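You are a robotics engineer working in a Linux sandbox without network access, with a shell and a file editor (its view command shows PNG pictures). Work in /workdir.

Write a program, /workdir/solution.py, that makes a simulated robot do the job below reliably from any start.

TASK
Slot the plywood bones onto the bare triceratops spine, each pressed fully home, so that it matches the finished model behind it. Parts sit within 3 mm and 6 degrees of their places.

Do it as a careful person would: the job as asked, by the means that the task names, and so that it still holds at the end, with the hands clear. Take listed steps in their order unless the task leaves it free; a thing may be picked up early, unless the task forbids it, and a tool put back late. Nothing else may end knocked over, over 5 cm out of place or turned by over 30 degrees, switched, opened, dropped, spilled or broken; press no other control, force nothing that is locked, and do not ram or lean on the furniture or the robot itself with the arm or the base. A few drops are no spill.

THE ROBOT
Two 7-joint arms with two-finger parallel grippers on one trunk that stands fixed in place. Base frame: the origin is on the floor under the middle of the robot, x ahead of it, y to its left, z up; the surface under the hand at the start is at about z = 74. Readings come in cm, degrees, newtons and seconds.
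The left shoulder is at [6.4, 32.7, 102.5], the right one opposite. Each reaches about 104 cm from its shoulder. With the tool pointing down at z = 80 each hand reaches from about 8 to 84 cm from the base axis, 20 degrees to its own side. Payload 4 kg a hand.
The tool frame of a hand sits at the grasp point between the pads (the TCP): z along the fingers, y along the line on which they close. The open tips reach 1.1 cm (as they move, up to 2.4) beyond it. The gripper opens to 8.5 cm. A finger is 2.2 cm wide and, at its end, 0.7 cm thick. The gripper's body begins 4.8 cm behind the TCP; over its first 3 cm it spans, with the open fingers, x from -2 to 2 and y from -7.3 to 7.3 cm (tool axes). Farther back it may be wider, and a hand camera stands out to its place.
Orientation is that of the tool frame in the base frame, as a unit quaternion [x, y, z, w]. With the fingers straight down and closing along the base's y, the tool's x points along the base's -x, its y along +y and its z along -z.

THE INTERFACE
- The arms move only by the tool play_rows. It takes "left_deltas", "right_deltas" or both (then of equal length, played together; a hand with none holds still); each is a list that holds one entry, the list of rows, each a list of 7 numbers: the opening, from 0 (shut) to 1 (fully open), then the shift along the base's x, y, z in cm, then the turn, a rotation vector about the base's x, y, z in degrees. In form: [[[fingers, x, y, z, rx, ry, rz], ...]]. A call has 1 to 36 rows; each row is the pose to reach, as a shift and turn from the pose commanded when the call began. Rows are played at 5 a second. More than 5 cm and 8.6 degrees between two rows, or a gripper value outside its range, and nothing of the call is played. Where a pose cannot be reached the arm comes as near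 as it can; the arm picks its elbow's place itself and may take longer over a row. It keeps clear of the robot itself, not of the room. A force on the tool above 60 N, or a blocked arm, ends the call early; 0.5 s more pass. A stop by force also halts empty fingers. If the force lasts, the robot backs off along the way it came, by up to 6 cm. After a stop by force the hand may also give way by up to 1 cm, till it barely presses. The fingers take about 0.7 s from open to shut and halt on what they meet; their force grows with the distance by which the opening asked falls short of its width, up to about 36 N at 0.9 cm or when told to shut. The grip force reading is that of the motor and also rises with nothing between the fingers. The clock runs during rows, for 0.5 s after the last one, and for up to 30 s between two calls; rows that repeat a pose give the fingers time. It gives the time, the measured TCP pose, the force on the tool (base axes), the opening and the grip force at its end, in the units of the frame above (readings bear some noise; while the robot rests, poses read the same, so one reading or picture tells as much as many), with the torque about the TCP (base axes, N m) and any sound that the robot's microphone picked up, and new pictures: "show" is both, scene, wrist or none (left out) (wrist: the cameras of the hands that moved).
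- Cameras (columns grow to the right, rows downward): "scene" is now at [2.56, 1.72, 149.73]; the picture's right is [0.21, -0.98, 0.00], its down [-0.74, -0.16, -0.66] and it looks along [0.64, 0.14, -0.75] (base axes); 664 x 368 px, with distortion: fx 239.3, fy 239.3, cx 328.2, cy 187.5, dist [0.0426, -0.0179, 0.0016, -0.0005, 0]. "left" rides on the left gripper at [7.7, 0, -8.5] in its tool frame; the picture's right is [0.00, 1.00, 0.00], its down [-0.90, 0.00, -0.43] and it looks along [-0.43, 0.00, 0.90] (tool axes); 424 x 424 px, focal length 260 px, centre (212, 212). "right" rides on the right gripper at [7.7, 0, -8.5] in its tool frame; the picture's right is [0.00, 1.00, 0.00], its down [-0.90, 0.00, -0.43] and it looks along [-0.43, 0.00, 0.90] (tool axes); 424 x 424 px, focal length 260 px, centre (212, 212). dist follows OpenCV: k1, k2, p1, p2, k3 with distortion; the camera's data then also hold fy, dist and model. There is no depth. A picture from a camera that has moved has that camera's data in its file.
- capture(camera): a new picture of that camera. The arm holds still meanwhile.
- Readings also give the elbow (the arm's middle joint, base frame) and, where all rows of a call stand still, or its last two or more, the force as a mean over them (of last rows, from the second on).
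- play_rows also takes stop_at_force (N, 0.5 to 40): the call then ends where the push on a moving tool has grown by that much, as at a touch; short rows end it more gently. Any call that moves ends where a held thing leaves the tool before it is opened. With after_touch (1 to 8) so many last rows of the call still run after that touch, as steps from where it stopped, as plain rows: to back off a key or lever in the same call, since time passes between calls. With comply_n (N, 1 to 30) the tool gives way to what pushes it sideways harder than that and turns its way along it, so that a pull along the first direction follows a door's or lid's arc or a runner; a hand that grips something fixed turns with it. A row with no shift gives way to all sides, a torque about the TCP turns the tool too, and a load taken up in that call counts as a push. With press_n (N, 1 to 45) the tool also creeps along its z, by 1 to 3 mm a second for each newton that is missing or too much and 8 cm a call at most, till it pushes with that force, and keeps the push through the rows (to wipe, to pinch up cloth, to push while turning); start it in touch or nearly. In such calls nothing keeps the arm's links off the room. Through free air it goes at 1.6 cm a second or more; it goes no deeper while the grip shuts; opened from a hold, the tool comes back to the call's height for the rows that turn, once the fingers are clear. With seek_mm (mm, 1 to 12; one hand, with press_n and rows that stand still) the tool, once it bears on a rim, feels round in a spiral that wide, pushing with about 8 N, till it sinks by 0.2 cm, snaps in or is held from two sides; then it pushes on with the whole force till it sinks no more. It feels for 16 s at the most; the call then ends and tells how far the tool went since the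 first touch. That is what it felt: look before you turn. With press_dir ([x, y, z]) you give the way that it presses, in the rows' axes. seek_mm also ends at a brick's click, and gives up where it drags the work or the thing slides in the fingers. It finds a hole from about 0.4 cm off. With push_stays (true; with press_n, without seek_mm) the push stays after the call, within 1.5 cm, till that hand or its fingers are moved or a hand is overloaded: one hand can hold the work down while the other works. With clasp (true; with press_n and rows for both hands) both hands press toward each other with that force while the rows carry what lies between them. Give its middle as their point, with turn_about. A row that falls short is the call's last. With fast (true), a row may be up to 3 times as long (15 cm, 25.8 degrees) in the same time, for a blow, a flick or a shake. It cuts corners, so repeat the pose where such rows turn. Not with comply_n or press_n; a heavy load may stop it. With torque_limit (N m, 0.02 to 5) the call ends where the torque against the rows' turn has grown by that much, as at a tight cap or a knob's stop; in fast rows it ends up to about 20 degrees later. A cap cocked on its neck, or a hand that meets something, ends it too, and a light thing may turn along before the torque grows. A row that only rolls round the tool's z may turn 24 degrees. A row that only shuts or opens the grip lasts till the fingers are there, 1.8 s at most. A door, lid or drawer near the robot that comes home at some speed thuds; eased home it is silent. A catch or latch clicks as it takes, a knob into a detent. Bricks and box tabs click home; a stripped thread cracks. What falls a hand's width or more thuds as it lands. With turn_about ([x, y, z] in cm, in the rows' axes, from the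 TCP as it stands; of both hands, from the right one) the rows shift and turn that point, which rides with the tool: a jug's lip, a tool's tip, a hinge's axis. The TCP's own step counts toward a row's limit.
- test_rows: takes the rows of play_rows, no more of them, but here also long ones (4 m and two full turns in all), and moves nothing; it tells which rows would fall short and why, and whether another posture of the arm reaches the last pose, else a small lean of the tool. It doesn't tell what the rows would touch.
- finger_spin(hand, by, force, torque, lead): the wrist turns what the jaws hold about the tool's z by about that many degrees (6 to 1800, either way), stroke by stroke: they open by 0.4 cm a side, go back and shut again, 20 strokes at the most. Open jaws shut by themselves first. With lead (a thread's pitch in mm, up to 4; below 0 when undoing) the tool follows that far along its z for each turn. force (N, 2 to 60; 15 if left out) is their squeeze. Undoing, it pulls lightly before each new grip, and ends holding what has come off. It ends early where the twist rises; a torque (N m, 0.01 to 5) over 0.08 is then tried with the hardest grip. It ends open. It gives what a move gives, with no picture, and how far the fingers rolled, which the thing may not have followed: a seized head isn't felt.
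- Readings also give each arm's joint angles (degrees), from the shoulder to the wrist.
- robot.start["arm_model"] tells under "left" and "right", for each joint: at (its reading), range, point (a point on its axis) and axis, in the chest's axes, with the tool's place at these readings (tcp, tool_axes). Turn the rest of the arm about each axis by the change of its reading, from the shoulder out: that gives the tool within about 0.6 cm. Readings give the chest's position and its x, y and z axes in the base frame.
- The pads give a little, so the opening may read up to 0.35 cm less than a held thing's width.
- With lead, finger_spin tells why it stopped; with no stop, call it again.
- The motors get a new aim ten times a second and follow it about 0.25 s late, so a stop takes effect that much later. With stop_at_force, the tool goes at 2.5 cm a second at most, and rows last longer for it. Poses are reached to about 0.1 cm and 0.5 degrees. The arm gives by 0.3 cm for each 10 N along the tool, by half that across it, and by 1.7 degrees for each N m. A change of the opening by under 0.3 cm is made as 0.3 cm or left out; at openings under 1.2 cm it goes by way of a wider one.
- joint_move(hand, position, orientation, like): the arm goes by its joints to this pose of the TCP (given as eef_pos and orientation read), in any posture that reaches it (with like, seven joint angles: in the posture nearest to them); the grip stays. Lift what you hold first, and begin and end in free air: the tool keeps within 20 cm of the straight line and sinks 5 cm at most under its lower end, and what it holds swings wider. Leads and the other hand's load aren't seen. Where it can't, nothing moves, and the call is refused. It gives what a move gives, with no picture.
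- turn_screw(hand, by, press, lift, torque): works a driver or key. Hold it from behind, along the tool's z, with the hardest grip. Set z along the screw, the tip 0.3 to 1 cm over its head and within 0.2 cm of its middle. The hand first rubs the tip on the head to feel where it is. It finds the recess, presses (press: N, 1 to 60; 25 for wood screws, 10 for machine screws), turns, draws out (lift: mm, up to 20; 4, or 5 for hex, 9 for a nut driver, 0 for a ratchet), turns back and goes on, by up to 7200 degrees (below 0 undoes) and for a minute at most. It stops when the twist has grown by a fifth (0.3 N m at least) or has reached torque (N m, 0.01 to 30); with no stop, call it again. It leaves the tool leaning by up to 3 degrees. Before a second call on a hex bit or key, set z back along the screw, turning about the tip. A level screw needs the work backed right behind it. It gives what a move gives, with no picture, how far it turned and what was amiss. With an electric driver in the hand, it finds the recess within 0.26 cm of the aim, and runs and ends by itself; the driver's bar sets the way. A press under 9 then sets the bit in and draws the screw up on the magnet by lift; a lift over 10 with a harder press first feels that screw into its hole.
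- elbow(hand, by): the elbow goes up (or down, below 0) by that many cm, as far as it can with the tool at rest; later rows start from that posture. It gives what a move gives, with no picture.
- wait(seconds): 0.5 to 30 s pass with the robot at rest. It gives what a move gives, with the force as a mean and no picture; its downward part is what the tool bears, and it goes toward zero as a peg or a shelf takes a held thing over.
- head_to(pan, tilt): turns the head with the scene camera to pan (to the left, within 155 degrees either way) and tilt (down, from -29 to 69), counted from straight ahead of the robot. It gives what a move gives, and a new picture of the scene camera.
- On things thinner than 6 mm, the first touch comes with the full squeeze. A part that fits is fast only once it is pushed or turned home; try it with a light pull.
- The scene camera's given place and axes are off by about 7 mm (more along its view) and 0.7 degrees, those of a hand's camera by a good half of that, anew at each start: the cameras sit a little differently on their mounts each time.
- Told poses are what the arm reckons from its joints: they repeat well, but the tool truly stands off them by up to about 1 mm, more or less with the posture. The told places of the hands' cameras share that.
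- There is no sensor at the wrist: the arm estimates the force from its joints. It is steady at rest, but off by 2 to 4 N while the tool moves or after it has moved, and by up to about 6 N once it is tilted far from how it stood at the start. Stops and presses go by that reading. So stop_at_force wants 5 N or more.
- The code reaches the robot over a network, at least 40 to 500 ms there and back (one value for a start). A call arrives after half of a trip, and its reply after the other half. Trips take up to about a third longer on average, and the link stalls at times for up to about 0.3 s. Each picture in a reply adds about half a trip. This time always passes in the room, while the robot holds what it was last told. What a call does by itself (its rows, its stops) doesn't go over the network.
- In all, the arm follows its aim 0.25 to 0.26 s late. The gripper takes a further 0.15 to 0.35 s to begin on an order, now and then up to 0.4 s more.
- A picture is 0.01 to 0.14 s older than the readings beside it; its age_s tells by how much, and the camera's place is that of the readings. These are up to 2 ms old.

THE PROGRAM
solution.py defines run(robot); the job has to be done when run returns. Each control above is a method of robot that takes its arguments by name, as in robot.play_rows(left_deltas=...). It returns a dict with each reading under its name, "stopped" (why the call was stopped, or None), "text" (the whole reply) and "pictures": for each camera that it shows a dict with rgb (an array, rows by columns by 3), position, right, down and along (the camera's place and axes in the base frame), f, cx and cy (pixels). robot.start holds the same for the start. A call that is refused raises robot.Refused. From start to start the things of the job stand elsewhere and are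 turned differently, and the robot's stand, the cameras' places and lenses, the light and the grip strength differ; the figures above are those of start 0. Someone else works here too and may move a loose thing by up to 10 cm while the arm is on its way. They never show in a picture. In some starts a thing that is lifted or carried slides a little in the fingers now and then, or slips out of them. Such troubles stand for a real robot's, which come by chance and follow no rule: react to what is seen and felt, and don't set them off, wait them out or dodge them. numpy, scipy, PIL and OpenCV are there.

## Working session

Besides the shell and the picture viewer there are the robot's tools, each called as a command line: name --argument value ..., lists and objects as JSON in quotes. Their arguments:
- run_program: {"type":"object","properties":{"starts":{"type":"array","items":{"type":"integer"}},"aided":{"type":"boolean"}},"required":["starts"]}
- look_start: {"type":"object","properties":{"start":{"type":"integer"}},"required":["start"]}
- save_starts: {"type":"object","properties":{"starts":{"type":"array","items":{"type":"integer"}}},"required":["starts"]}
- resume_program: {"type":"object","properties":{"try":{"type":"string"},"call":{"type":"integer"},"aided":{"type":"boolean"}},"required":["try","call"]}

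Start 0 reads:
t: 0.0
left_eef_pos: [43.99, 31.97, 108.47]
left_orientation: [0.0, 1.0, 0.0, 0.001]
left_contact_force: [0.0, 0.0, 0.0]
left_ft_torque: [0.0, 0.0, 0.0]
left_finger_gap: 8.51
left_grasp_force: 0.0
left_joint angles: [125.7, -41.9, 76.2, 90.6, 41.0, 98.7, 133.5]
left_elbow: [22.91, 54.8, 134.2]
right_eef_pos: [44.03, -13.28, 109.29]
right_orientation: [0.0, 1.0, 0.0, 0.0]
right_contact_force: [0.0, 0.0, 0.0]
right_ft_torque: [0.0, 0.0, 0.0]
right_finger_gap: 8.51
right_grasp_force: 0.0
right_joint angles: [4.8, 18.9, -32.7, 78.2, 10.1, 85.9, 143.2]
right_elbow: [19.29, -32.5, 142.4]
chest position: [-0.02, 0.02, 102.47]
chest axes: [[1.0, -0.0002, 0.0], [0.0002, 1.0, 0.0], [0.0, 0.0, 1.0]]
head pan, tilt: [11.9, 48.9]
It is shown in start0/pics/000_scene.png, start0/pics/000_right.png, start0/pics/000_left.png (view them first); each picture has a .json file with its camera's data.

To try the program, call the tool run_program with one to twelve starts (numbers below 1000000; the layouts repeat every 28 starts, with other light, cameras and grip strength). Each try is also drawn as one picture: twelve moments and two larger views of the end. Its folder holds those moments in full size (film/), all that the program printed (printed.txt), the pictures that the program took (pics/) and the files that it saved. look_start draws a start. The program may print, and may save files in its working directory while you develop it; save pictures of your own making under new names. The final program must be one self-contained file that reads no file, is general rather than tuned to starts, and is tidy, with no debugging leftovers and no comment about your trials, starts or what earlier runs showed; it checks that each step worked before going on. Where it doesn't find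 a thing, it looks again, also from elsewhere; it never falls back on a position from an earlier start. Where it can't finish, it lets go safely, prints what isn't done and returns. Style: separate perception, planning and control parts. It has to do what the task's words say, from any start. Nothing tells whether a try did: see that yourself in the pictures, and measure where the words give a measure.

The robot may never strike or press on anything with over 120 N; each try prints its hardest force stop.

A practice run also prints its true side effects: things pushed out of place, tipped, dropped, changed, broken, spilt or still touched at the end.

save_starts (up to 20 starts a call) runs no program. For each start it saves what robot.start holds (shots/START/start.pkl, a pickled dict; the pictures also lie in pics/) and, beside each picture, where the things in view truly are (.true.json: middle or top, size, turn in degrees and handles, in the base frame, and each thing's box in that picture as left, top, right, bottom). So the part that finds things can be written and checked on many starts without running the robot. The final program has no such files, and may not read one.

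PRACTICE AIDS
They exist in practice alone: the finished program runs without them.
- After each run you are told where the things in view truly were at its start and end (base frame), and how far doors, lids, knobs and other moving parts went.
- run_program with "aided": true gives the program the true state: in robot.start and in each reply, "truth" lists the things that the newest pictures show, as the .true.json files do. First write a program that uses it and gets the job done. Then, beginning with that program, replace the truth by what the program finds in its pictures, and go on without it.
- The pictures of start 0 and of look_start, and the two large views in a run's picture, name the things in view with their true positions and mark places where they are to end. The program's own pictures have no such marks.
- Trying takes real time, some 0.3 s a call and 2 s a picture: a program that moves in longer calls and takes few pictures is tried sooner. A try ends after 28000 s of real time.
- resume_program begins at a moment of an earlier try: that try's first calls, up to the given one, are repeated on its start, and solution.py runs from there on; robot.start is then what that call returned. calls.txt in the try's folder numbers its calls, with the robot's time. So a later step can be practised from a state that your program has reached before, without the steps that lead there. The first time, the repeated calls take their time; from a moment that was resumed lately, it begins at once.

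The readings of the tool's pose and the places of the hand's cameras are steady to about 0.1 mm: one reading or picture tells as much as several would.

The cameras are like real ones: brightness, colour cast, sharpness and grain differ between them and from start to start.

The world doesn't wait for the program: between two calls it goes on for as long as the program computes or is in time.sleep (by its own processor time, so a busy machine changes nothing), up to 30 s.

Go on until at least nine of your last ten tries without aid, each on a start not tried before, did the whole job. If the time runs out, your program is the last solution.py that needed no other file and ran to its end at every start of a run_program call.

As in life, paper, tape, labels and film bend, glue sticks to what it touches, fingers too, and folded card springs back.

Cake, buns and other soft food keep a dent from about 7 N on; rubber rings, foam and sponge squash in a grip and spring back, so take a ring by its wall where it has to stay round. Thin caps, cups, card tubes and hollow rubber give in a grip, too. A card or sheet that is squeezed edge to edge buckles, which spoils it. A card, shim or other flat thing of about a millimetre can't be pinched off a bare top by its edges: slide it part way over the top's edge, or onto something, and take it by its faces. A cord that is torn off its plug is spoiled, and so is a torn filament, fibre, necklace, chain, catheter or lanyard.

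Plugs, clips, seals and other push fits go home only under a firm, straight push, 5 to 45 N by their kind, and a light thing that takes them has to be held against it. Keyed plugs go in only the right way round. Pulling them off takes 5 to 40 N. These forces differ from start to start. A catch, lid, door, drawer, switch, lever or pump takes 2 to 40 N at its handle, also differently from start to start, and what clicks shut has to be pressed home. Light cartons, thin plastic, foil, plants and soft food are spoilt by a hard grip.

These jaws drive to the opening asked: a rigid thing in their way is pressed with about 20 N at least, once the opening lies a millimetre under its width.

```bash
cd /workdir; ls -laR . | head -50; cat start0/pics/*.json; nproc; free -g; python3 -V; pip list 2>/dev/null
```

```text
.:
total 16
drwxr-xr-x  4 agent agent 4096 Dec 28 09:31 .
drwxr-xr-x 22 root  root  4096 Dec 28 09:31 ..
drwxr-xr-x  2 agent agent 4096 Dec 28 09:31 pics
drwxr-xr-x  3 agent agent 4096 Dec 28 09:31 start0

./pics:
total 8
drwxr-xr-x 2 agent agent 4096 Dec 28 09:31 .
drwxr-xr-x 4 agent agent 4096 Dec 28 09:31 ..

./start0:
total 12
drwxr-xr-x 3 agent agent 4096 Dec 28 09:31 .
drwxr-xr-x 4 agent agent 4096 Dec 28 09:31 ..
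drwxr-xr-x 2 agent agent 4096 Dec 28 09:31 pics

./start0/pics:
total 788
drwxr-xr-x 2 agent agent   4096 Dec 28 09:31 .
drwxr-xr-x 3 agent agent   4096 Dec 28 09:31 ..
-rw-r--r-- 1 agent agent    190 Jan  1  1970 000_left.json
-rw-r--r-- 1 agent agent 209865 Jan  1  1970 000_left.png
-rw-r--r-- 1 agent agent    193 Jan  1  1970 000_right.json
-rw-r--r-- 1 agent agent 213417 Jan  1  1970 000_right.png
-rw-r--r-- 1 agent agent    273 Jan  1  1970 000_scene.json
-rw-r--r-- 1 agent agent 354233 Jan  1  1970 000_scene.png
{"position": [36.21, 31.98, 116.92], "right": [-0.0003, 1.0, 0.0006], "down": [0.9014, 0.0, 0.4329], "along": [0.4329, 0.0005, -0.9014], "f": 260.5, "cx": 212.0, "cy": 212.0, "age_s": 0.052}{"position": [36.3, -13.31, 117.71], "right": [0.0007, 1.0, 0.0006], "down": [0.9023, -0.0009, 0.4312], "along": [0.4312, 0.0002, -0.9023], "f": 260.5, "cx": 212.0, "cy": 212.0, "age_s": 0.031}{"position": [2.56, 1.72, 149.73], "right": [0.2066, -0.9784, 0.0], "down": [-0.7371, -0.1557, -0.6576], "along": [0.6435, 0.1359, -0.7533], "f": 239.3, "cx": 328.2, "cy": 187.5, "fy": 239.3, "dist": [0.0426, -0.0179, 0.0016, -0.0005, 0], "model": "radial", "age_s": 0.045}2
               total        used        free      shared  buff/cache   available
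Mem:               3           0           3           0           0           3
Swap:              0           0           0
Python 3.13.15
```

View /workdir/start0/pics/000_scene.png

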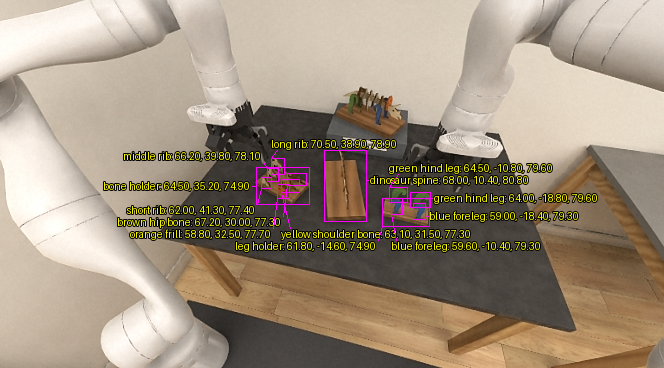

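View /workdir/start0/pics/000_right.png

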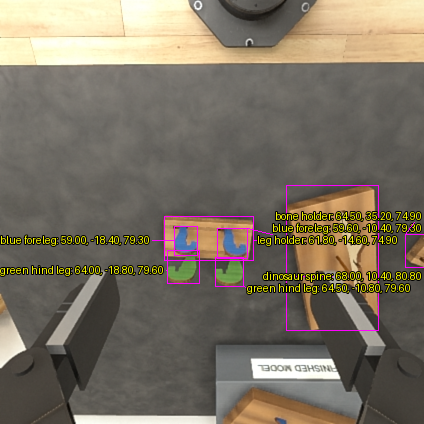

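View /workdir/start0/pics/000_left.png

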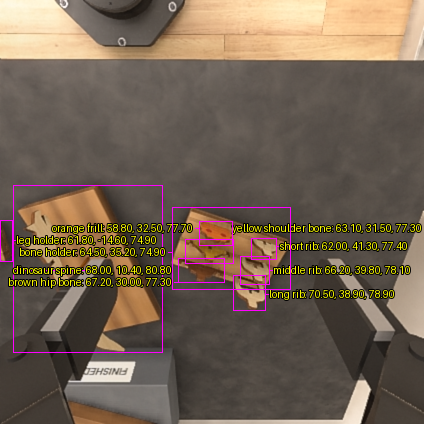

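save_starts --starts '[0,1,2,3,4,5,6,7,8,9,10,11,12,13]'

```text
shots/0: start.pkl, pics/000_scene.true.json, pics/000_right.true.json, pics/000_left.true.json
shots/1: start.pkl, pics/000_scene.true.json, pics/000_right.true.json, pics/000_left.true.json
shots/2: start.pkl, pics/000_scene.true.json, pics/000_right.true.json, pics/000_left.true.json
shots/3: start.pkl, pics/000_scene.true.json, pics/000_right.true.json, pics/000_left.true.json
shots/4: start.pkl, pics/000_scene.true.json, pics/000_right.true.json, pics/000_left.true.json
shots/5: start.pkl, pics/000_scene.true.json, pics/000_right.true.json, pics/000_left.true.json
shots/6: start.pkl, pics/000_scene.true.json, pics/000_right.true.json, pics/000_left.true.json
shots/7: start.pkl, pics/000_scene.true.json, pics/000_right.true.json, pics/000_left.true.json
shots/8: start.pkl, pics/000_scene.true.json, pics/000_right.true.json, pics/000_left.true.json
shots/9: start.pkl, pics/000_scene.true.json, pics/000_right.true.json, pics/000_left.true.json
shots/10: start.pkl, pics/000_scene.true.json, pics/000_right.true.json, pics/000_left.true.json
shots/11: start.pkl, pics/000_scene.true.json, pics/000_right.true.json, pics/000_left.true.json
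shots/12: start.pkl, pics/000_scene.true.json, pics/000_right.true.json, pics/000_left.true.json
shots/13: start.pkl, pics/000_scene.true.json, pics/000_right.true.json, pics/000_left.true.json
```

look_start --start 1

```text
t: 0.0
left_eef_pos: [43.32, 15.37, 104.92]
left_orientation: [0.0, 1.0, 0.001, -0.001]
left_contact_force: [0.0, 0.0, 0.0]
left_ft_torque: [0.0, 0.0, 0.0]
left_finger_gap: 8.51
left_grasp_force: 0.0
left_joint angles: [-4.8, 19.5, -41.9, 87.6, 13.2, 78.1, 141.8]
left_elbow: [19.6, 34.8, 142.29]
right_eef_pos: [39.41, -66.34, 104.18]
right_orientation: [0.0, 1.0, 0.0, 0.0]
right_contact_force: [0.0, 0.0, 0.0]
right_ft_torque: [0.0, 0.0, 0.0]
right_finger_gap: 8.51
right_grasp_force: 0.1
right_joint angles: [-27.5, 23.8, 27.3, 79.1, -10.9, 79.7, -125.3]
right_elbow: [21.0, -41.52, 140.9]
chest position: [0.01, -0.02, 102.47]
chest axes: [[1.0, -0.0002, 0.0], [0.0002, 1.0, 0.0], [0.0, 0.0, 1.0]]
head pan, tilt: [-0.5, 51.6]
pictures: runs/002_start1/pics/000_scene.png, runs/002_start1/pics/000_right.png, runs/002_start1/pics/000_left.png
```

```bash
cd /workdir; cat shots/0/pics/000_scene.true.json; echo; ls shots/0/pics; python3 -c "
import pickle
d=pickle.load(open('shots/0/start.pkl','rb'))
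for k,v in d.items():
    if k=='pictures':
        for c,p in v.items(): print(c,{a:(b if a!='rgb' else b.shape) for a,b in p.items()})
    else: print(k,v)
"; python3 -c "import numpy,scipy,cv2,PIL; print(numpy.__version__,scipy.__version__,cv2.__version__,PIL.__version__)"; python3 -c "import matplotlib; print(matplotlib.__version__)"
```

```text
{"time_s": 0.0, "things": [{"name": "dinosaur spine", "centre": [68.0, 10.4, 80.8], "size": [31.1, 14.0, 13.6], "yaw": -164.0, "tilt": 0, "foot_top_z": [74.0, 87.6], "box": [324, 150, 366, 221]}, {"name": "middle rib", "centre": [66.2, 39.8, 78.1], "size": [0.6, 5.3, 6.9], "yaw": 160.0, "tilt": 0, "foot_top_z": [74.7, 81.6], "box": [267, 168, 278, 181]}, {"name": "long rib", "centre": [70.5, 38.9, 78.9], "size": [0.6, 5.9, 8.5], "yaw": 160.0, "tilt": 0, "foot_top_z": [74.7, 83.2], "box": [271, 158, 284, 174]}, {"name": "short rib", "centre": [62.0, 41.3, 77.4], "size": [0.6, 4.5, 5.5], "yaw": 160.0, "tilt": 0, "foot_top_z": [74.7, 80.2], "box": [261, 177, 271, 188]}, {"name": "brown hip bone", "centre": [67.2, 30.0, 77.3], "size": [0.6, 9.0, 5.3], "yaw": 160.0, "tilt": 0, "foot_top_z": [74.7, 80.0], "box": [287, 173, 306, 185]}, {"name": "green hind leg", "centre": [64.5, -10.8, 79.6], "size": [4.8, 0.6, 9.8], "yaw": -94.0, "tilt": 0, "foot_top_z": [74.7, 84.5], "box": [389, 187, 407, 202]}, {"name": "green hind leg", "centre": [64.0, -18.8, 79.6], "size": [4.8, 0.6, 9.8], "yaw": -94.0, "tilt": 0, "foot_top_z": [74.7, 84.5], "box": [410, 192, 430, 207]}, {"name": "yellow shoulder bone", "centre": [63.1, 31.5, 77.3], "size": [0.6, 9.0, 5.3], "yaw": 160.0, "tilt": 0, "foot_top_z": [74.7, 80.0], "box": [281, 179, 299, 192]}, {"name": "blue foreleg", "centre": [59.6, -10.4, 79.3], "size": [4.6, 0.6, 9.2], "yaw": -94.0, "tilt": 0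, "foot_top_z": [74.7, 83.9], "box": [391, 198, 402, 214]}, {"name": "blue foreleg", "centre": [59.0, -18.4, 79.3], "size": [4.6, 0.6, 9.2], "yaw": -94.0, "tilt": 0, "foot_top_z": [74.7, 83.9], "box": [413, 203, 425, 219]}, {"name": "orange frill", "centre": [58.8, 32.5, 77.7], "size": [0.6, 6.0, 6.1], "yaw": 160.0, "tilt": 0, "foot_top_z": [74.7, 80.8], "box": [277, 184, 289, 198]}, {"name": "leg holder", "centre": [61.8, -14.6, 74.9], "size": [16.0, 7.8, 1.8], "yaw": -94.0, "tilt": 0, "foot_top_z": [74.0, 75.8], "box": [382, 198, 429, 226]}, {"name": "bone holder", "centre": [64.5, 35.2, 74.9], "size": [19.0, 11.6, 1.8], "yaw": -110.0, "tilt": 0, "foot_top_z": [74.0, 75.8], "box": [256, 167, 309, 204]}]}
000_left.json
000_left.png
000_left.true.json
000_right.json
000_right.png
000_right.true.json
000_scene.json
000_scene.png
000_scene.true.json
stopped None
text t: 0.0
left_eef_pos: [43.99, 31.97, 108.47]
left_orientation: [0.0, 1.0, 0.0, 0.001]
left_contact_force: [0.0, 0.0, 0.0]
left_ft_torque: [0.0, 0.0, 0.0]
left_finger_gap: 8.51
left_grasp_force: 0.0
left_joint angles: [125.7, -41.9, 76.2, 90.6, 41.0, 98.7, 133.5]
left_elbow: [22.91, 54.8, 134.2]
right_eef_pos: [44.03, -13.28, 109.29]
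right_orientation: [0.0, 1.0, 0.0, 0.0]
right_contact_force: [0.0, 0.0, 0.0]
right_ft_torque: [0.0, 0.0, 0.0]
right_finger_gap: 8.51
right_grasp_force: 0.0
right_joint angles: [4.8, 18.9, -32.7, 78.2, 10.1, 85.9, 143.2]
right_elbow: [19.29, -32.5, 142.4]
chest position: [-0.02, 0.02, 102.47]
chest axes: [[1.0, -0.0002, 0.0], [0.0002, 1.0, 0.0], [0.0, 0.0, 1.0]]
head pan, tilt: [11.9, 48.9]
t 0.0
left_eef_pos [43.99, 31.97, 108.47]
left_orientation [0.0, 1.0, 0.0, 0.001]
left_contact_force [0.0, 0.0, 0.0]
left_ft_torque [0.0, 0.0, 0.0]
left_finger_gap 8.51
left_grasp_force 0.0
left_joint angles [125.7, -41.9, 76.2, 90.6, 41.0, 98.7, 133.5]
left_elbow [22.91, 54.8, 134.2]
right_eef_pos [44.03, -13.28, 109.29]
right_orientation [0.0, 1.0, 0.0, 0.0]
right_contact_force [0.0, 0.0, 0.0]
right_ft_torque [0.0, 0.0, 0.0]
right_finger_gap 8.51
right_grasp_force 0.0
right_joint angles [4.8, 18.9, -32.7, 78.2, 10.1, 85.9, 143.2]
right_elbow [19.29, -32.5, 142.4]
chest position [-0.02, 0.02, 102.47]
chest axes [[1.0, -0.0002, 0.0], [0.0002, 1.0, 0.0], [0.0, 0.0, 1.0]]
head pan, tilt [11.9, 48.9]
scene {'position': array([  2.56,   1.72, 149.73]), 'right': array([ 0.2066, -0.9784,  0.    ]), 'down': array([-0.7371, -0.1557, -0.6576]), 'along': array([ 0.6435,  0.1359, -0.7533]), 'f': 239.3, 'cx': 328.2, 'cy': 187.5, 'fy': 239.3, 'dist': array([ 0.0426, -0.0179,  0.0016, -0.0005,  0.    ]), 'model': 'radial', 'age_s': 0.045, 'rgb': (368, 664, 3)}
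right {'position': array([ 36.3 , -13.31, 117.71]), 'right': array([7.e-04, 1.e+00, 6.e-04]), 'down': array([ 9.023e-01, -9.000e-04,  4.312e-01]), 'along': array([ 4.312e-01,  2.000e-04, -9.023e-01]), 'f': 260.5, 'cx': 212.0, 'cy': 212.0, 'age_s': 0.031, 'rgb': (424, 424, 3)}
left {'position': array([ 36.21,  31.98, 116.92]), 'right': array([-3.e-04,  1.e+00,  6.e-04]), 'down': array([0.9014, 0.    , 0.4329]), 'along': array([ 4.329e-01,  5.000e-04, -9.014e-01]), 'f': 260.5, 'cx': 212.0, 'cy': 212.0, 'age_s': 0.052, 'rgb': (424, 424, 3)}
arm_model {'left': {'at': [125.67, -41.86, 76.17, 90.58, 41.03, 98.66, 133.52], 'range': [[-175.0, 175.0], [-126.0, 126.0], [-175.0, 175.0], [2.0, 145.0], [-175.0, 175.0], [-117.0, 117.0], [-175.0, 175.0]], 'point': [[6.0, 33.0, -12.84], [6.44, 32.69, 0.0], [15.14, 43.72, 15.67], [22.93, 54.84, 31.75], [36.74, 39.63, 35.33], [43.94, 32.03, 36.94], [43.96, 32.01, 20.19]], 'axis': [[0.0, 0.0, -1.0], [0.8124, -0.5831, 0.0], [0.3891, 0.5421, 0.7448], [0.6158, 0.4482, -0.648], [0.6811, -0.7163, 0.1519], [0.7245, 0.6892, 0.0012], [0.0018, -0.0001, -1.0]], 'slides': [False, False, False, False, False, False, False], 'tcp': [43.98, 32.01, 5.99], 'tool_axes': [[-1.0, -0.0008, -0.0018], [-0.0008, 1.0, -0.0001], [0.0018, -0.0001, -1.0]]}, 'right': {'at': [4.77, 18.88, -32.66, 78.16, 10.09, 85.87, 143.25], 'range': [[-175.0, 175.0], [-126.0, 126.0], [-175.0, 175.0], [2.0, 145.0], [-175.0, 175.0], [-117.0, 117.0], [-175.0, 175.0]], 'point': [[6.0, -33.0, -12.84], [6.04, -33.54, 0.0], [12.88, -33.61, 19.91], [19.3, -32.53, 39.92], [35.59, -19.59, 38.53], [44.04, -13.26, 37.76], [44.03, -13.25, 21.01]], 'axis': [[0.0, 0.0, 1.0], [-0.0831, 0.9965, 0.0], [-0.3224, -0.0269, -0.9462], [-0.5788, 0.7966, 0.1746], [-0.7993, -0.5966, 0.0724], [-0.5982, 0.8014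, -0.0002], [0.0002, 0.0003, 1.0]], 'slides': [False, False, False, False, False, False, False], 'tcp': [44.03, -13.25, 6.81], 'tool_axes': [[-1.0, 0.0002, 0.0002], [0.0002, 1.0, -0.0003], [-0.0002, -0.0003, -1.0]]}}
2.3.5 1.16.1 4.12.0 12.3.0Traceback (most recent call last):
  File "<string>", line 1, in <module>
    import matplotlib; print(matplotlib.__version__)
    ^^^^^^^^^^^^^^^^^
ModuleNotFoundError: No module named 'matplotlib'
```

View /workdir/runs/002_start1/pics/000_scene.png

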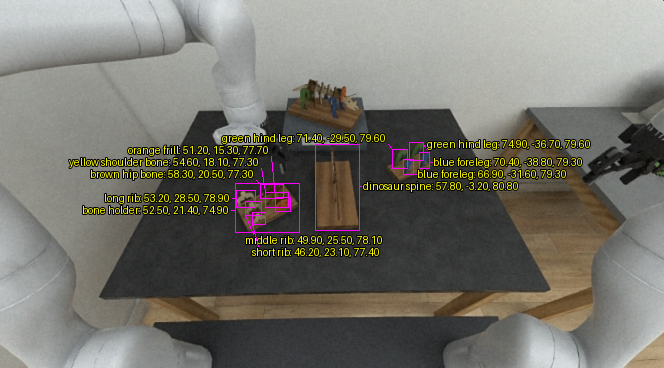

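save_starts --starts '[14,15,16,17,18,19,20,21,22,23,24,25,26,27]'

```text
shots/14: start.pkl, pics/000_scene.true.json, pics/000_right.true.json, pics/000_left.true.json
shots/15: start.pkl, pics/000_scene.true.json, pics/000_right.true.json, pics/000_left.true.json
shots/16: start.pkl, pics/000_scene.true.json, pics/000_right.true.json, pics/000_left.true.json
shots/17: start.pkl, pics/000_scene.true.json, pics/000_right.true.json, pics/000_left.true.json
shots/18: start.pkl, pics/000_scene.true.json, pics/000_right.true.json, pics/000_left.true.json
shots/19: start.pkl, pics/000_scene.true.json, pics/000_right.true.json, pics/000_left.true.json
shots/20: start.pkl, pics/000_scene.true.json, pics/000_right.true.json, pics/000_left.true.json
shots/21: start.pkl, pics/000_scene.true.json, pics/000_right.true.json, pics/000_left.true.json
shots/22: start.pkl, pics/000_scene.true.json, pics/000_right.true.json, pics/000_left.true.json
shots/23: start.pkl, pics/000_scene.true.json, pics/000_right.true.json, pics/000_left.true.json
shots/24: start.pkl, pics/000_scene.true.json, pics/000_right.true.json, pics/000_left.true.json
shots/25: start.pkl, pics/000_scene.true.json, pics/000_right.true.json, pics/000_left.true.json
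shots/26: start.pkl, pics/000_scene.true.json, pics/000_right.true.json, pics/000_left.true.json
shots/27: start.pkl, pics/000_scene.true.json, pics/000_right.true.json, pics/000_left.true.json
```

```bash
cd /workdir; mkdir -p dev v; cat > dev/lay.py <<'E'
import json,pickle,numpy as np
for s in range(28):
    T=json.load(open(f'shots/{s}/pics/000_scene.true.json'))['things']
    d=pickle.load(open(f'shots/{s}/start.pkl','rb'))
    g={t['name']:t for t in T}
    print(s,[ (n[:4],g[n]['centre'][:2],g[n]['yaw']) for n in ['dinosaur spine','bone holder','leg holder'] if n in g], g['dinosaur spine']['foot_top_z'], len(T), d['left_eef_pos'],d['right_eef_pos'],d['head pan, tilt'])
for s in range(28):
    T=json.load(open(f'shots/{s}/pics/000_scene.true.json'))['things']
    g={t['name']:t for t in T}
    out=[]
    for t in sorted(T,key=lambda t:t['name']):
        if 'holder' in t['name'] or 'spine' in t['name']: continue
        h=g.get('leg holder' if 'leg' in t['name'] else 'bone holder')
        if not h: continue
        a=np.radians(h['yaw']);R=np.array([[np.cos(a),np.sin(a)],[-np.sin(a),np.cos(a)]])
        p=R@(np.array(t['centre'][:2])-h['centre'][:2])
        out.append(f"{t['name'][:5]}({p[0]:.1f},{p[1]:.1f},{(t['yaw']-h['yaw']+180)%360-180:.0f},h{t['size'][2]})")
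    print(s,' '.join(out))
E
python3 dev/lay.py
```

```text
0 [('dino', [68.0, 10.4], -164.0), ('bone', [64.5, 35.2], -110.0), ('leg ', [61.8, -14.6], -94.0)] [74.0, 87.6] 13 [43.99, 31.97, 108.47] [44.03, -13.28, 109.29] [11.9, 48.9]
1 [('dino', [57.8, -3.2], 2.0), ('bone', [52.5, 21.4], -57.0)] [74.0, 87.6] 12 [43.32, 15.37, 104.92] [39.41, -66.34, 104.18] [-0.5, 51.6]
2 [('dino', [59.0, -4.0], -178.0), ('bone', [67.4, 34.6], -110.0), ('leg ', [63.8, -31.0], -113.0)] [74.0, 87.6] 13 [48.28, 24.96, 104.85] [51.12, -18.19, 99.42] [3.8, 52.0]
3 [('dino', [61.2, -5.6], -64.0), ('bone', [60.3, 23.6], -81.0), ('leg ', [54.4, -36.2], -101.0)] [74.0, 87.6] 13 [44.28, 12.49, 103.77] [47.68, -26.01, 101.79] [-3.5, 50.5]
4 [('dino', [64.6, -10.3], 12.0), ('bone', [52.7, 20.6], -130.0), ('leg ', [58.5, -35.8], -82.0)] [74.0, 87.6] 13 [43.41, 15.1, 104.79] [45.53, -29.73, 109.62] [1.3, 50.4]
5 [('dino', [50.4, 17.3], 157.0), ('bone', [48.2, 42.6], -64.0), ('leg ', [47.1, -22.2], -125.0)] [74.0, 87.6] 13 [46.46, 42.13, 102.0] [37.61, -0.65, 102.02] [12.5, 54.1]
6 [('dino', [58.1, 5.7], -105.0), ('bone', [63.4, 35.3], -118.0), ('leg ', [67.0, -26.5], -61.0)] [74.0, 87.6] 13 [47.5, 26.41, 101.67] [44.27, -12.38, 109.09] [8.3, 51.8]
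7 [('dino', [63.2, -2.4], 39.0), ('bone', [67.5, 30.0], -97.0)] [74.0, 87.6] 12 [52.3, 26.4, 99.77] [41.36, -64.37, 100.5] [6.6, 40.9]
8 [('dino', [55.7, -0.7], -159.0), ('bone', [60.2, 29.1], -100.0), ('leg ', [68.2, -23.1], -86.0)] [74.0, 87.6] 14 [50.12, 20.96, 103.28] [52.11, -15.29, 100.45] [-1.7, 53.4]
9 [('dino', [70.9, 2.1], -94.0), ('bone', [57.1, 30.8], -79.0)] [74.0, 87.6] 12 [41.78, 19.25, 109.77] [44.5, -11.64, 109.32] [7.9, 47.2]
10 [('dino', [70.2, -2.0], -135.0), ('bone', [74.4, 30.0], -88.0), ('leg ', [62.8, -34.1], -52.0)] [74.0, 87.6] 13 [47.86, 25.78, 108.04] [43.99, -13.3, 109.01] [-5.1, 46.4]
11 [('dino', [64.5, 8.9], -109.0), ('bone', [60.5, 43.2], -116.0), ('leg ', [56.5, -20.7], -93.0)] [74.0, 87.6] 13 [49.82, 44.16, 104.07] [45.44, -7.07, 107.88] [14.3, 51.5]
12 [('dino', [51.2, 2.2], -135.0), ('bone', [47.7, 37.8], -68.0), ('leg ', [62.3, -29.8], -78.0)] [74.0, 87.6] 13 [48.83, 23.81, 107.12] [43.22, -15.65, 108.29] [5.2, 54.5]
13 [('dino', [64.3, -0.3], -103.0), ('bone', [68.9, 29.3], -95.0), ('leg ', [53.3, -28.1], -91.0)] [74.0, 87.6] 13 [49.02, 23.49, 106.72] [50.71, -19.46, 100.96] [16.9, 39.2]
14 [('dino', [71.1, -2.4], -66.0), ('bone', [66.8, 31.1], -105.0), ('leg ', [56.9, -32.6], -102.0)] [74.0, 87.6] 13 [51.1, 18.52, 101.87] [51.96, -16.06, 99.91] [-6.5, 47.8]
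15 [('dino', [61.6, -7.6], -76.0), ('bone', [59.2, 24.6], -88.0), ('leg ', [66.3, -36.7], -91.0)] [74.0, 87.6] 13 [42.98, 16.29, 107.35] [50.38, -20.39, 105.53] [-0.8, 49.9]
16 [('dino', [59.7, -12.2], 156.0), ('leg ', [59.4, -37.9], -72.0)] [74.0, 87.6] 12 [44.55, 60.61, 104.73] [45.06, -30.34, 105.59] [-5.4, 51.0]
17 [('dino', [51.6, -4.2], -26.0), ('bone', [55.0, 32.3], -80.0), ('leg ', [52.1, -34.5], -120.0)] [74.0, 87.6] 13 [50.63, 19.72, 104.55] [43.83, -13.89, 109.01] [1.2, 54.5]
18 [('dino', [57.2, -15.2], -155.0), ('bone', [62.4, 13.6], -63.0), ('leg ', [60.6, -39.8], -117.0)] [74.0, 87.6] 13 [45.29, 7.8, 107.49] [43.47, -32.62, 106.3] [-9.8, 51.8]
19 [('dino', [68.0, -2.4], -128.0), ('bone', [68.4, 31.8], -108.0), ('leg ', [56.8, -30.6], -91.0)] [74.0, 87.6] 13 [54.46, 31.14, 99.34] [52.44, -14.35, 102.73] [-10.5, 38.5]
20 [('dino', [65.3, 0.4], -102.0), ('bone', [58.3, 33.0], -116.0)] [74.0, 87.6] 12 [40.86, 21.11, 109.32] [42.21, -63.41, 100.78] [2.9, 48.4]
21 [('dino', [62.6, -4.7], 99.0), ('bone', [72.2, 24.9], -90.0), ('leg ', [62.8, -33.4], -114.0)] [74.0, 87.6] 13 [51.54, 27.51, 103.84] [42.49, -17.62, 106.08] [-5.2, 49.1]
22 [('dino', [51.9, 10.3], -123.0), ('bone', [51.0, 41.4], -115.0), ('leg ', [56.1, -23.7], -124.0)] [74.0, 87.6] 13 [46.66, 41.84, 106.13] [37.35, -4.21, 107.37] [9.5, 54.4]
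23 [('dino', [69.1, 0.8], 82.0), ('leg ', [71.0, -31.1], -111.0)] [74.0, 87.6] 12 [37.47, 68.37, 102.02] [52.27, -14.75, 99.79] [-1.6, 47.2]
24 [('dino', [61.1, -3.7], 143.0), ('bone', [55.1, 24.3], -57.0), ('leg ', [55.2, -31.7], -114.0)] [74.0, 87.6] 13 [51.59, 16.84, 99.54] [49.24, -23.06, 106.39] [2.7, 51.1]
25 [('dino', [48.3, -6.2], 174.0), ('bone', [58.6, 18.5], -71.0), ('leg ', [54.3, -36.4], -90.0)] [74.0, 87.6] 13 [44.22, 12.57, 105.8] [46.23, -28.58, 101.66] [-2.8, 56.1]
26 [('dino', [69.4, 3.7], -153.0), ('bone', [53.2, 32.0], -53.0), ('leg ', [63.5, -27.2], -59.0)] [74.0, 87.6] 13 [47.69, 25.98, 104.62] [51.94, -16.06, 100.95] [-3.6, 50.7]
27 [('dino', [68.5, 3.4], 35.0), ('bone', [69.3, 38.6], -62.0), ('leg ', [65.8, -29.8], -93.0)] [74.0, 87.6] 13 [45.08, 30.43, 109.23] [43.15, -15.71, 106.76] [5.6, 47.5]
0 blue (-4.0,-2.5,0,h9.2) blue (4.0,-2.5,0,h9.2) brown(4.0,4.3,-90,h5.3) green(-4.0,2.4,0,h9.8) green(4.0,2.5,0,h9.8) long (-5.5,4.4,-90,h8.5) middl(-4.9,0.0,-90,h6.9) orang(4.5,-4.4,-90,h6.1) short(-4.9,-4.4,-90,h5.5) yello(4.0,-0.1,-90,h5.3)
1 brown(3.9,4.4,-90,h5.3) long (-5.6,4.5,-90,h8.5) middl(-4.9,0.1,-90,h6.9) orang(4.4,-4.4,-90,h6.1) short(-4.9,-4.4,-90,h5.5) yello(3.9,-0.0,-90,h5.3)
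2 blue (-4.0,-2.4,0,h9.2) blue (4.0,-2.5,0,h9.2) brown(4.0,4.3,-90,h5.3) green(-3.9,2.6,0,h9.8) green(4.1,2.5,0,h9.8) long (-5.5,4.4,-90,h8.5) middl(-4.8,-0.0,-90,h6.9) orang(4.5,-4.4,-90,h6.1) short(-4.7,-4.5,-90,h5.5) yello(4.0,-0.1,-90,h5.3)
3 blue (-4.0,-2.5,0,h9.2) blue (4.0,-2.5,0,h9.2) brown(4.0,4.4,-90,h5.3) green(-3.9,2.5,0,h9.8) green(4.0,2.5,0,h9.8) long (-5.5,4.4,-90,h8.5) middl(-4.8,0.0,-90,h6.9) orang(4.5,-4.4,-90,h6.1) short(-4.7,-4.3,-90,h5.5) yello(4.0,-0.0,-90,h5.3)
4 blue (-4.0,-2.6,0,h9.2) blue (4.0,-2.5,0,h9.2) brown(3.9,4.4,-90,h5.3) green(-4.0,2.5,0,h9.8) green(4.0,2.5,0,h9.8) long (-5.6,4.3,-90,h8.5) middl(-4.8,-0.0,-90,h6.9) orang(4.4,-4.4,-90,h6.1) short(-4.8,-4.4,-90,h5.5) yello(3.9,0.0,-90,h5.3)
5 blue (-4.0,-2.5,0,h9.2) blue (4.0,-2.4,0,h9.2) brown(4.0,4.4,-90,h5.3) green(-3.9,2.5,0,h9.8) green(4.0,2.6,0,h9.8) long (-5.5,4.3,-90,h8.5) middl(-4.8,-0.0,-90,h6.9) orang(4.5,-4.4,-90,h6.1) short(-4.8,-4.4,-90,h5.5) yello(4.0,-0.1,-90,h5.3)
6 blue (-4.0,-2.5,0,h9.2) blue (4.1,-2.5,0,h9.2) brown(4.0,4.5,-90,h5.3) green(-4.0,2.5,0,h9.8) green(4.1,2.5,0,h9.8) long (-5.5,4.4,-90,h8.5) middl(-4.8,0.1,-90,h6.9) orang(4.5,-4.4,-90,h6.1) short(-4.8,-4.4,-90,h5.5) yello(4.0,0.1,-90,h5.3)
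7 brown(4.0,4.4,-90,h5.3) long (-5.6,4.5,-90,h8.5) middl(-4.8,0.0,-90,h6.9) orang(4.5,-4.4,-90,h6.1) short(-4.8,-4.4,-90,h5.5) yello(3.9,-0.0,-90,h5.3)
8 blue (-4.0,-2.5,0,h9.2) blue (4.0,-2.5,0,h9.2) brown(4.0,4.5,-90,h5.3) finis(23.6,34.9,-15,h15.2) green(-3.9,2.5,0,h9.8) green(4.0,2.5,0,h9.8) long (-5.5,4.4,-90,h8.5) middl(-4.8,-0.0,-90,h6.9) orang(4.5,-4.3,-90,h6.1) short(-4.7,-4.4,-90,h5.5) yello(4.0,0.1,-90,h5.3)
9 brown(4.0,4.3,-90,h5.3) long (-5.5,4.4,-90,h8.5) middl(-4.8,0.0,-90,h6.9) orang(4.4,-4.4,-90,h6.1) short(-4.8,-4.4,-90,h5.5) yello(4.0,-0.1,-90,h5.3)
10 blue (-4.0,-2.4,0,h9.2) blue (4.0,-2.5,0,h9.2) brown(4.1,4.5,-90,h5.3) green(-3.9,2.6,0,h9.8) green(4.0,2.6,0,h9.8) long (-5.5,4.4,-90,h8.5) middl(-4.8,0.1,-90,h6.9) orang(4.6,-4.4,-90,h6.1) short(-4.8,-4.3,-90,h5.5) yello(4.0,0.1,-90,h5.3)
11 blue (-4.0,-2.5,0,h9.2) blue (4.0,-2.5,0,h9.2) brown(4.0,4.3,-90,h5.3) green(-3.9,2.5,0,h9.8) green(4.1,2.5,0,h9.8) long (-5.5,4.3,-90,h8.5) middl(-4.8,0.0,-90,h6.9) orang(4.5,-4.5,-90,h6.1) short(-4.8,-4.5,-90,h5.5) yello(4.0,-0.0,-90,h5.3)
12 blue (-3.9,-2.5,0,h9.2) blue (4.1,-2.5,0,h9.2) brown(4.0,4.3,-90,h5.3) green(-4.0,2.5,0,h9.8) green(4.0,2.5,0,h9.8) long (-5.6,4.4,-90,h8.5) middl(-4.8,0.0,-90,h6.9) orang(4.5,-4.4,-90,h6.1) short(-4.8,-4.4,-90,h5.5) yello(4.0,0.0,-90,h5.3)
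13 blue (-4.0,-2.6,0,h9.2) blue (4.0,-2.4,0,h9.2) brown(4.0,4.5,-90,h5.3) green(-4.0,2.4,0,h9.8) green(4.0,2.6,0,h9.8) long (-5.5,4.4,-90,h8.5) middl(-4.8,-0.0,-90,h6.9) orang(4.6,-4.3,-90,h6.1) short(-4.7,-4.4,-90,h5.5) yello(4.0,0.0,-90,h5.3)
14 blue (-4.1,-2.5,0,h9.2) blue (4.0,-2.5,0,h9.2) brown(4.0,4.5,-90,h5.3) green(-4.0,2.5,0,h9.8) green(4.0,2.5,0,h9.8) long (-5.5,4.4,-90,h8.5) middl(-4.9,0.0,-90,h6.9) orang(4.5,-4.4,-90,h6.1) short(-4.8,-4.4,-90,h5.5) yello(4.0,0.0,-90,h5.3)
15 blue (-4.0,-2.6,0,h9.2) blue (4.0,-2.5,0,h9.2) brown(4.0,4.4,-90,h5.3) green(-4.0,2.4,0,h9.8) green(4.0,2.5,0,h9.8) long (-5.6,4.3,-90,h8.5) middl(-4.8,-0.0,-90,h6.9) orang(4.6,-4.4,-90,h6.1) short(-4.8,-4.4,-90,h5.5) yello(4.0,-0.0,-90,h5.3)
16 blue (-4.0,-2.5,0,h9.2) blue (4.0,-2.6,0,h9.2) green(-3.9,2.5,0,h9.8) green(4.1,2.5,0,h9.8)
17 blue (-4.0,-2.4,0,h9.2) blue (4.0,-2.5,0,h9.2) brown(4.0,4.5,-90,h5.3) green(-4.0,2.5,0,h9.8) green(4.0,2.4,0,h9.8) long (-5.5,4.4,-90,h8.5) middl(-4.8,0.0,-90,h6.9) orang(4.5,-4.3,-90,h6.1) short(-4.7,-4.4,-90,h5.5) yello(4.0,0.0,-90,h5.3)
18 blue (-3.9,-2.4,0,h9.2) blue (4.0,-2.4,0,h9.2) brown(4.1,4.4,-90,h5.3) green(-3.9,2.6,0,h9.8) green(4.1,2.5,0,h9.8) long (-5.5,4.4,-90,h8.5) middl(-4.7,-0.1,-90,h6.9) orang(4.6,-4.4,-90,h6.1) short(-4.7,-4.4,-90,h5.5) yello(4.1,0.1,-90,h5.3)
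19 blue (-4.0,-2.5,0,h9.2) blue (4.0,-2.4,0,h9.2) brown(4.0,4.3,-90,h5.3) green(-3.9,2.5,0,h9.8) green(4.1,2.6,0,h9.8) long (-5.5,4.3,-90,h8.5) middl(-4.8,-0.1,-90,h6.9) orang(4.5,-4.4,-90,h6.1) short(-4.7,-4.5,-90,h5.5) yello(4.0,-0.1,-90,h5.3)
20 brown(4.1,4.4,-90,h5.3) long (-5.5,4.4,-90,h8.5) middl(-4.8,0.0,-90,h6.9) orang(4.6,-4.3,-90,h6.1) short(-4.7,-4.4,-90,h5.5) yello(4.0,0.1,-90,h5.3)
21 blue (-4.0,-2.6,0,h9.2) blue (4.1,-2.5,0,h9.2) brown(4.0,4.3,-90,h5.3) green(-4.0,2.5,0,h9.8) green(4.0,2.5,0,h9.8) long (-5.5,4.4,-90,h8.5) middl(-4.8,0.0,-90,h6.9) orang(4.5,-4.5,-90,h6.1) short(-4.8,-4.4,-90,h5.5) yello(4.0,-0.1,-90,h5.3)
22 blue (-4.0,-2.5,0,h9.2) blue (4.1,-2.4,0,h9.2) brown(4.0,4.4,-90,h5.3) green(-3.9,2.6,0,h9.8) green(4.1,2.5,0,h9.8) long (-5.5,4.4,-90,h8.5) middl(-4.8,0.1,-90,h6.9) orang(4.5,-4.4,-90,h6.1) short(-4.8,-4.3,-90,h5.5) yello(4.0,-0.0,-90,h5.3)
23 blue (-4.0,-2.4,0,h9.2) blue (4.0,-2.5,0,h9.2) green(-4.0,2.5,0,h9.8) green(4.1,2.5,0,h9.8)
24 blue (-4.0,-2.4,0,h9.2) blue (4.1,-2.5,0,h9.2) brown(4.1,4.3,-90,h5.3) green(-3.9,2.5,0,h9.8) green(4.0,2.6,0,h9.8) long (-5.5,4.4,-90,h8.5) middl(-4.8,-0.0,-90,h6.9) orang(4.5,-4.5,-90,h6.1) short(-4.8,-4.4,-90,h5.5) yello(4.0,-0.0,-90,h5.3)
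25 blue (-3.9,-2.6,0,h9.2) blue (4.1,-2.5,0,h9.2) brown(4.1,4.4,-90,h5.3) green(-4.0,2.4,0,h9.8) green(4.0,2.5,0,h9.8) long (-5.5,4.4,-90,h8.5) middl(-4.8,0.1,-90,h6.9) orang(4.5,-4.4,-90,h6.1) short(-4.8,-4.4,-90,h5.5) yello(4.0,-0.0,-90,h5.3)
26 blue (-4.0,-2.5,0,h9.2) blue (4.0,-2.5,0,h9.2) brown(4.0,4.4,-90,h5.3) green(-4.0,2.5,0,h9.8) green(4.0,2.5,0,h9.8) long (-5.5,4.4,-90,h8.5) middl(-4.9,0.0,-90,h6.9) orang(4.5,-4.4,-90,h6.1) short(-4.8,-4.4,-90,h5.5) yello(4.0,-0.0,-90,h5.3)
27 blue (-4.0,-2.5,0,h9.2) blue (4.0,-2.5,0,h9.2) brown(4.0,4.4,-90,h5.3) green(-4.0,2.5,0,h9.8) green(4.0,2.5,0,h9.8) long (-5.4,4.5,-90,h8.5) middl(-4.7,0.0,-90,h6.9) orang(4.5,-4.3,-90,h6.1) short(-4.8,-4.4,-90,h5.5) yello(4.0,0.0,-90,h5.3)
```

```bash
cd /workdir; cat > dev/mont.py <<'E'
import cv2,numpy as np,pickle
ims=[]
for s in range(28):
    d=pickle.load(open(f'shots/{s}/start.pkl','rb'))
    im=d['pictures']['scene']['rgb'][:,:,::-1]
    im=cv2.resize(im[50:290,170:500],None,fx=1.45,fy=1.45,interpolation=cv2.INTER_CUBIC)
    cv2.putText(im,str(s),(5,25),0,0.8,(0,0,255),2)
    ims.append(im)
for k in range(2):
    L=ims[k*14:k*14+14]+[np.zeros_like(ims[0])]*2
    cv2.imwrite(f'v/m{k}.png',np.vstack([np.hstack(L[i*4:i*4+4]) for i in range(4)]))
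E
python3 dev/mont.py; grep -o '"name": "finished[^}]*' shots/*/pics/*.true.json | head -30
```

```text
shots/8/pics/000_left.true.json:"name": "finished model", "centre": [90.5, -0.2, 90.6], "size": [31.1, 14.0, 15.2], "yaw": -115.0, "tilt": 0, "foot_top_z": [83.0, 98.2], "box": [19, 360, 154, 424]
shots/8/pics/000_right.true.json:"name": "finished model", "centre": [90.5, -0.2, 90.6], "size": [31.1, 14.0, 15.2], "yaw": -115.0, "tilt": 0, "foot_top_z": [83.0, 98.2], "box": [199, 346, 358, 424]
shots/8/pics/000_scene.true.json:"name": "finished model", "centre": [90.5, -0.2, 90.6], "size": [31.1, 14.0, 15.2], "yaw": -115.0, "tilt": 0, "foot_top_z": [83.0, 98.2], "box": [274, 44, 372, 114]
```

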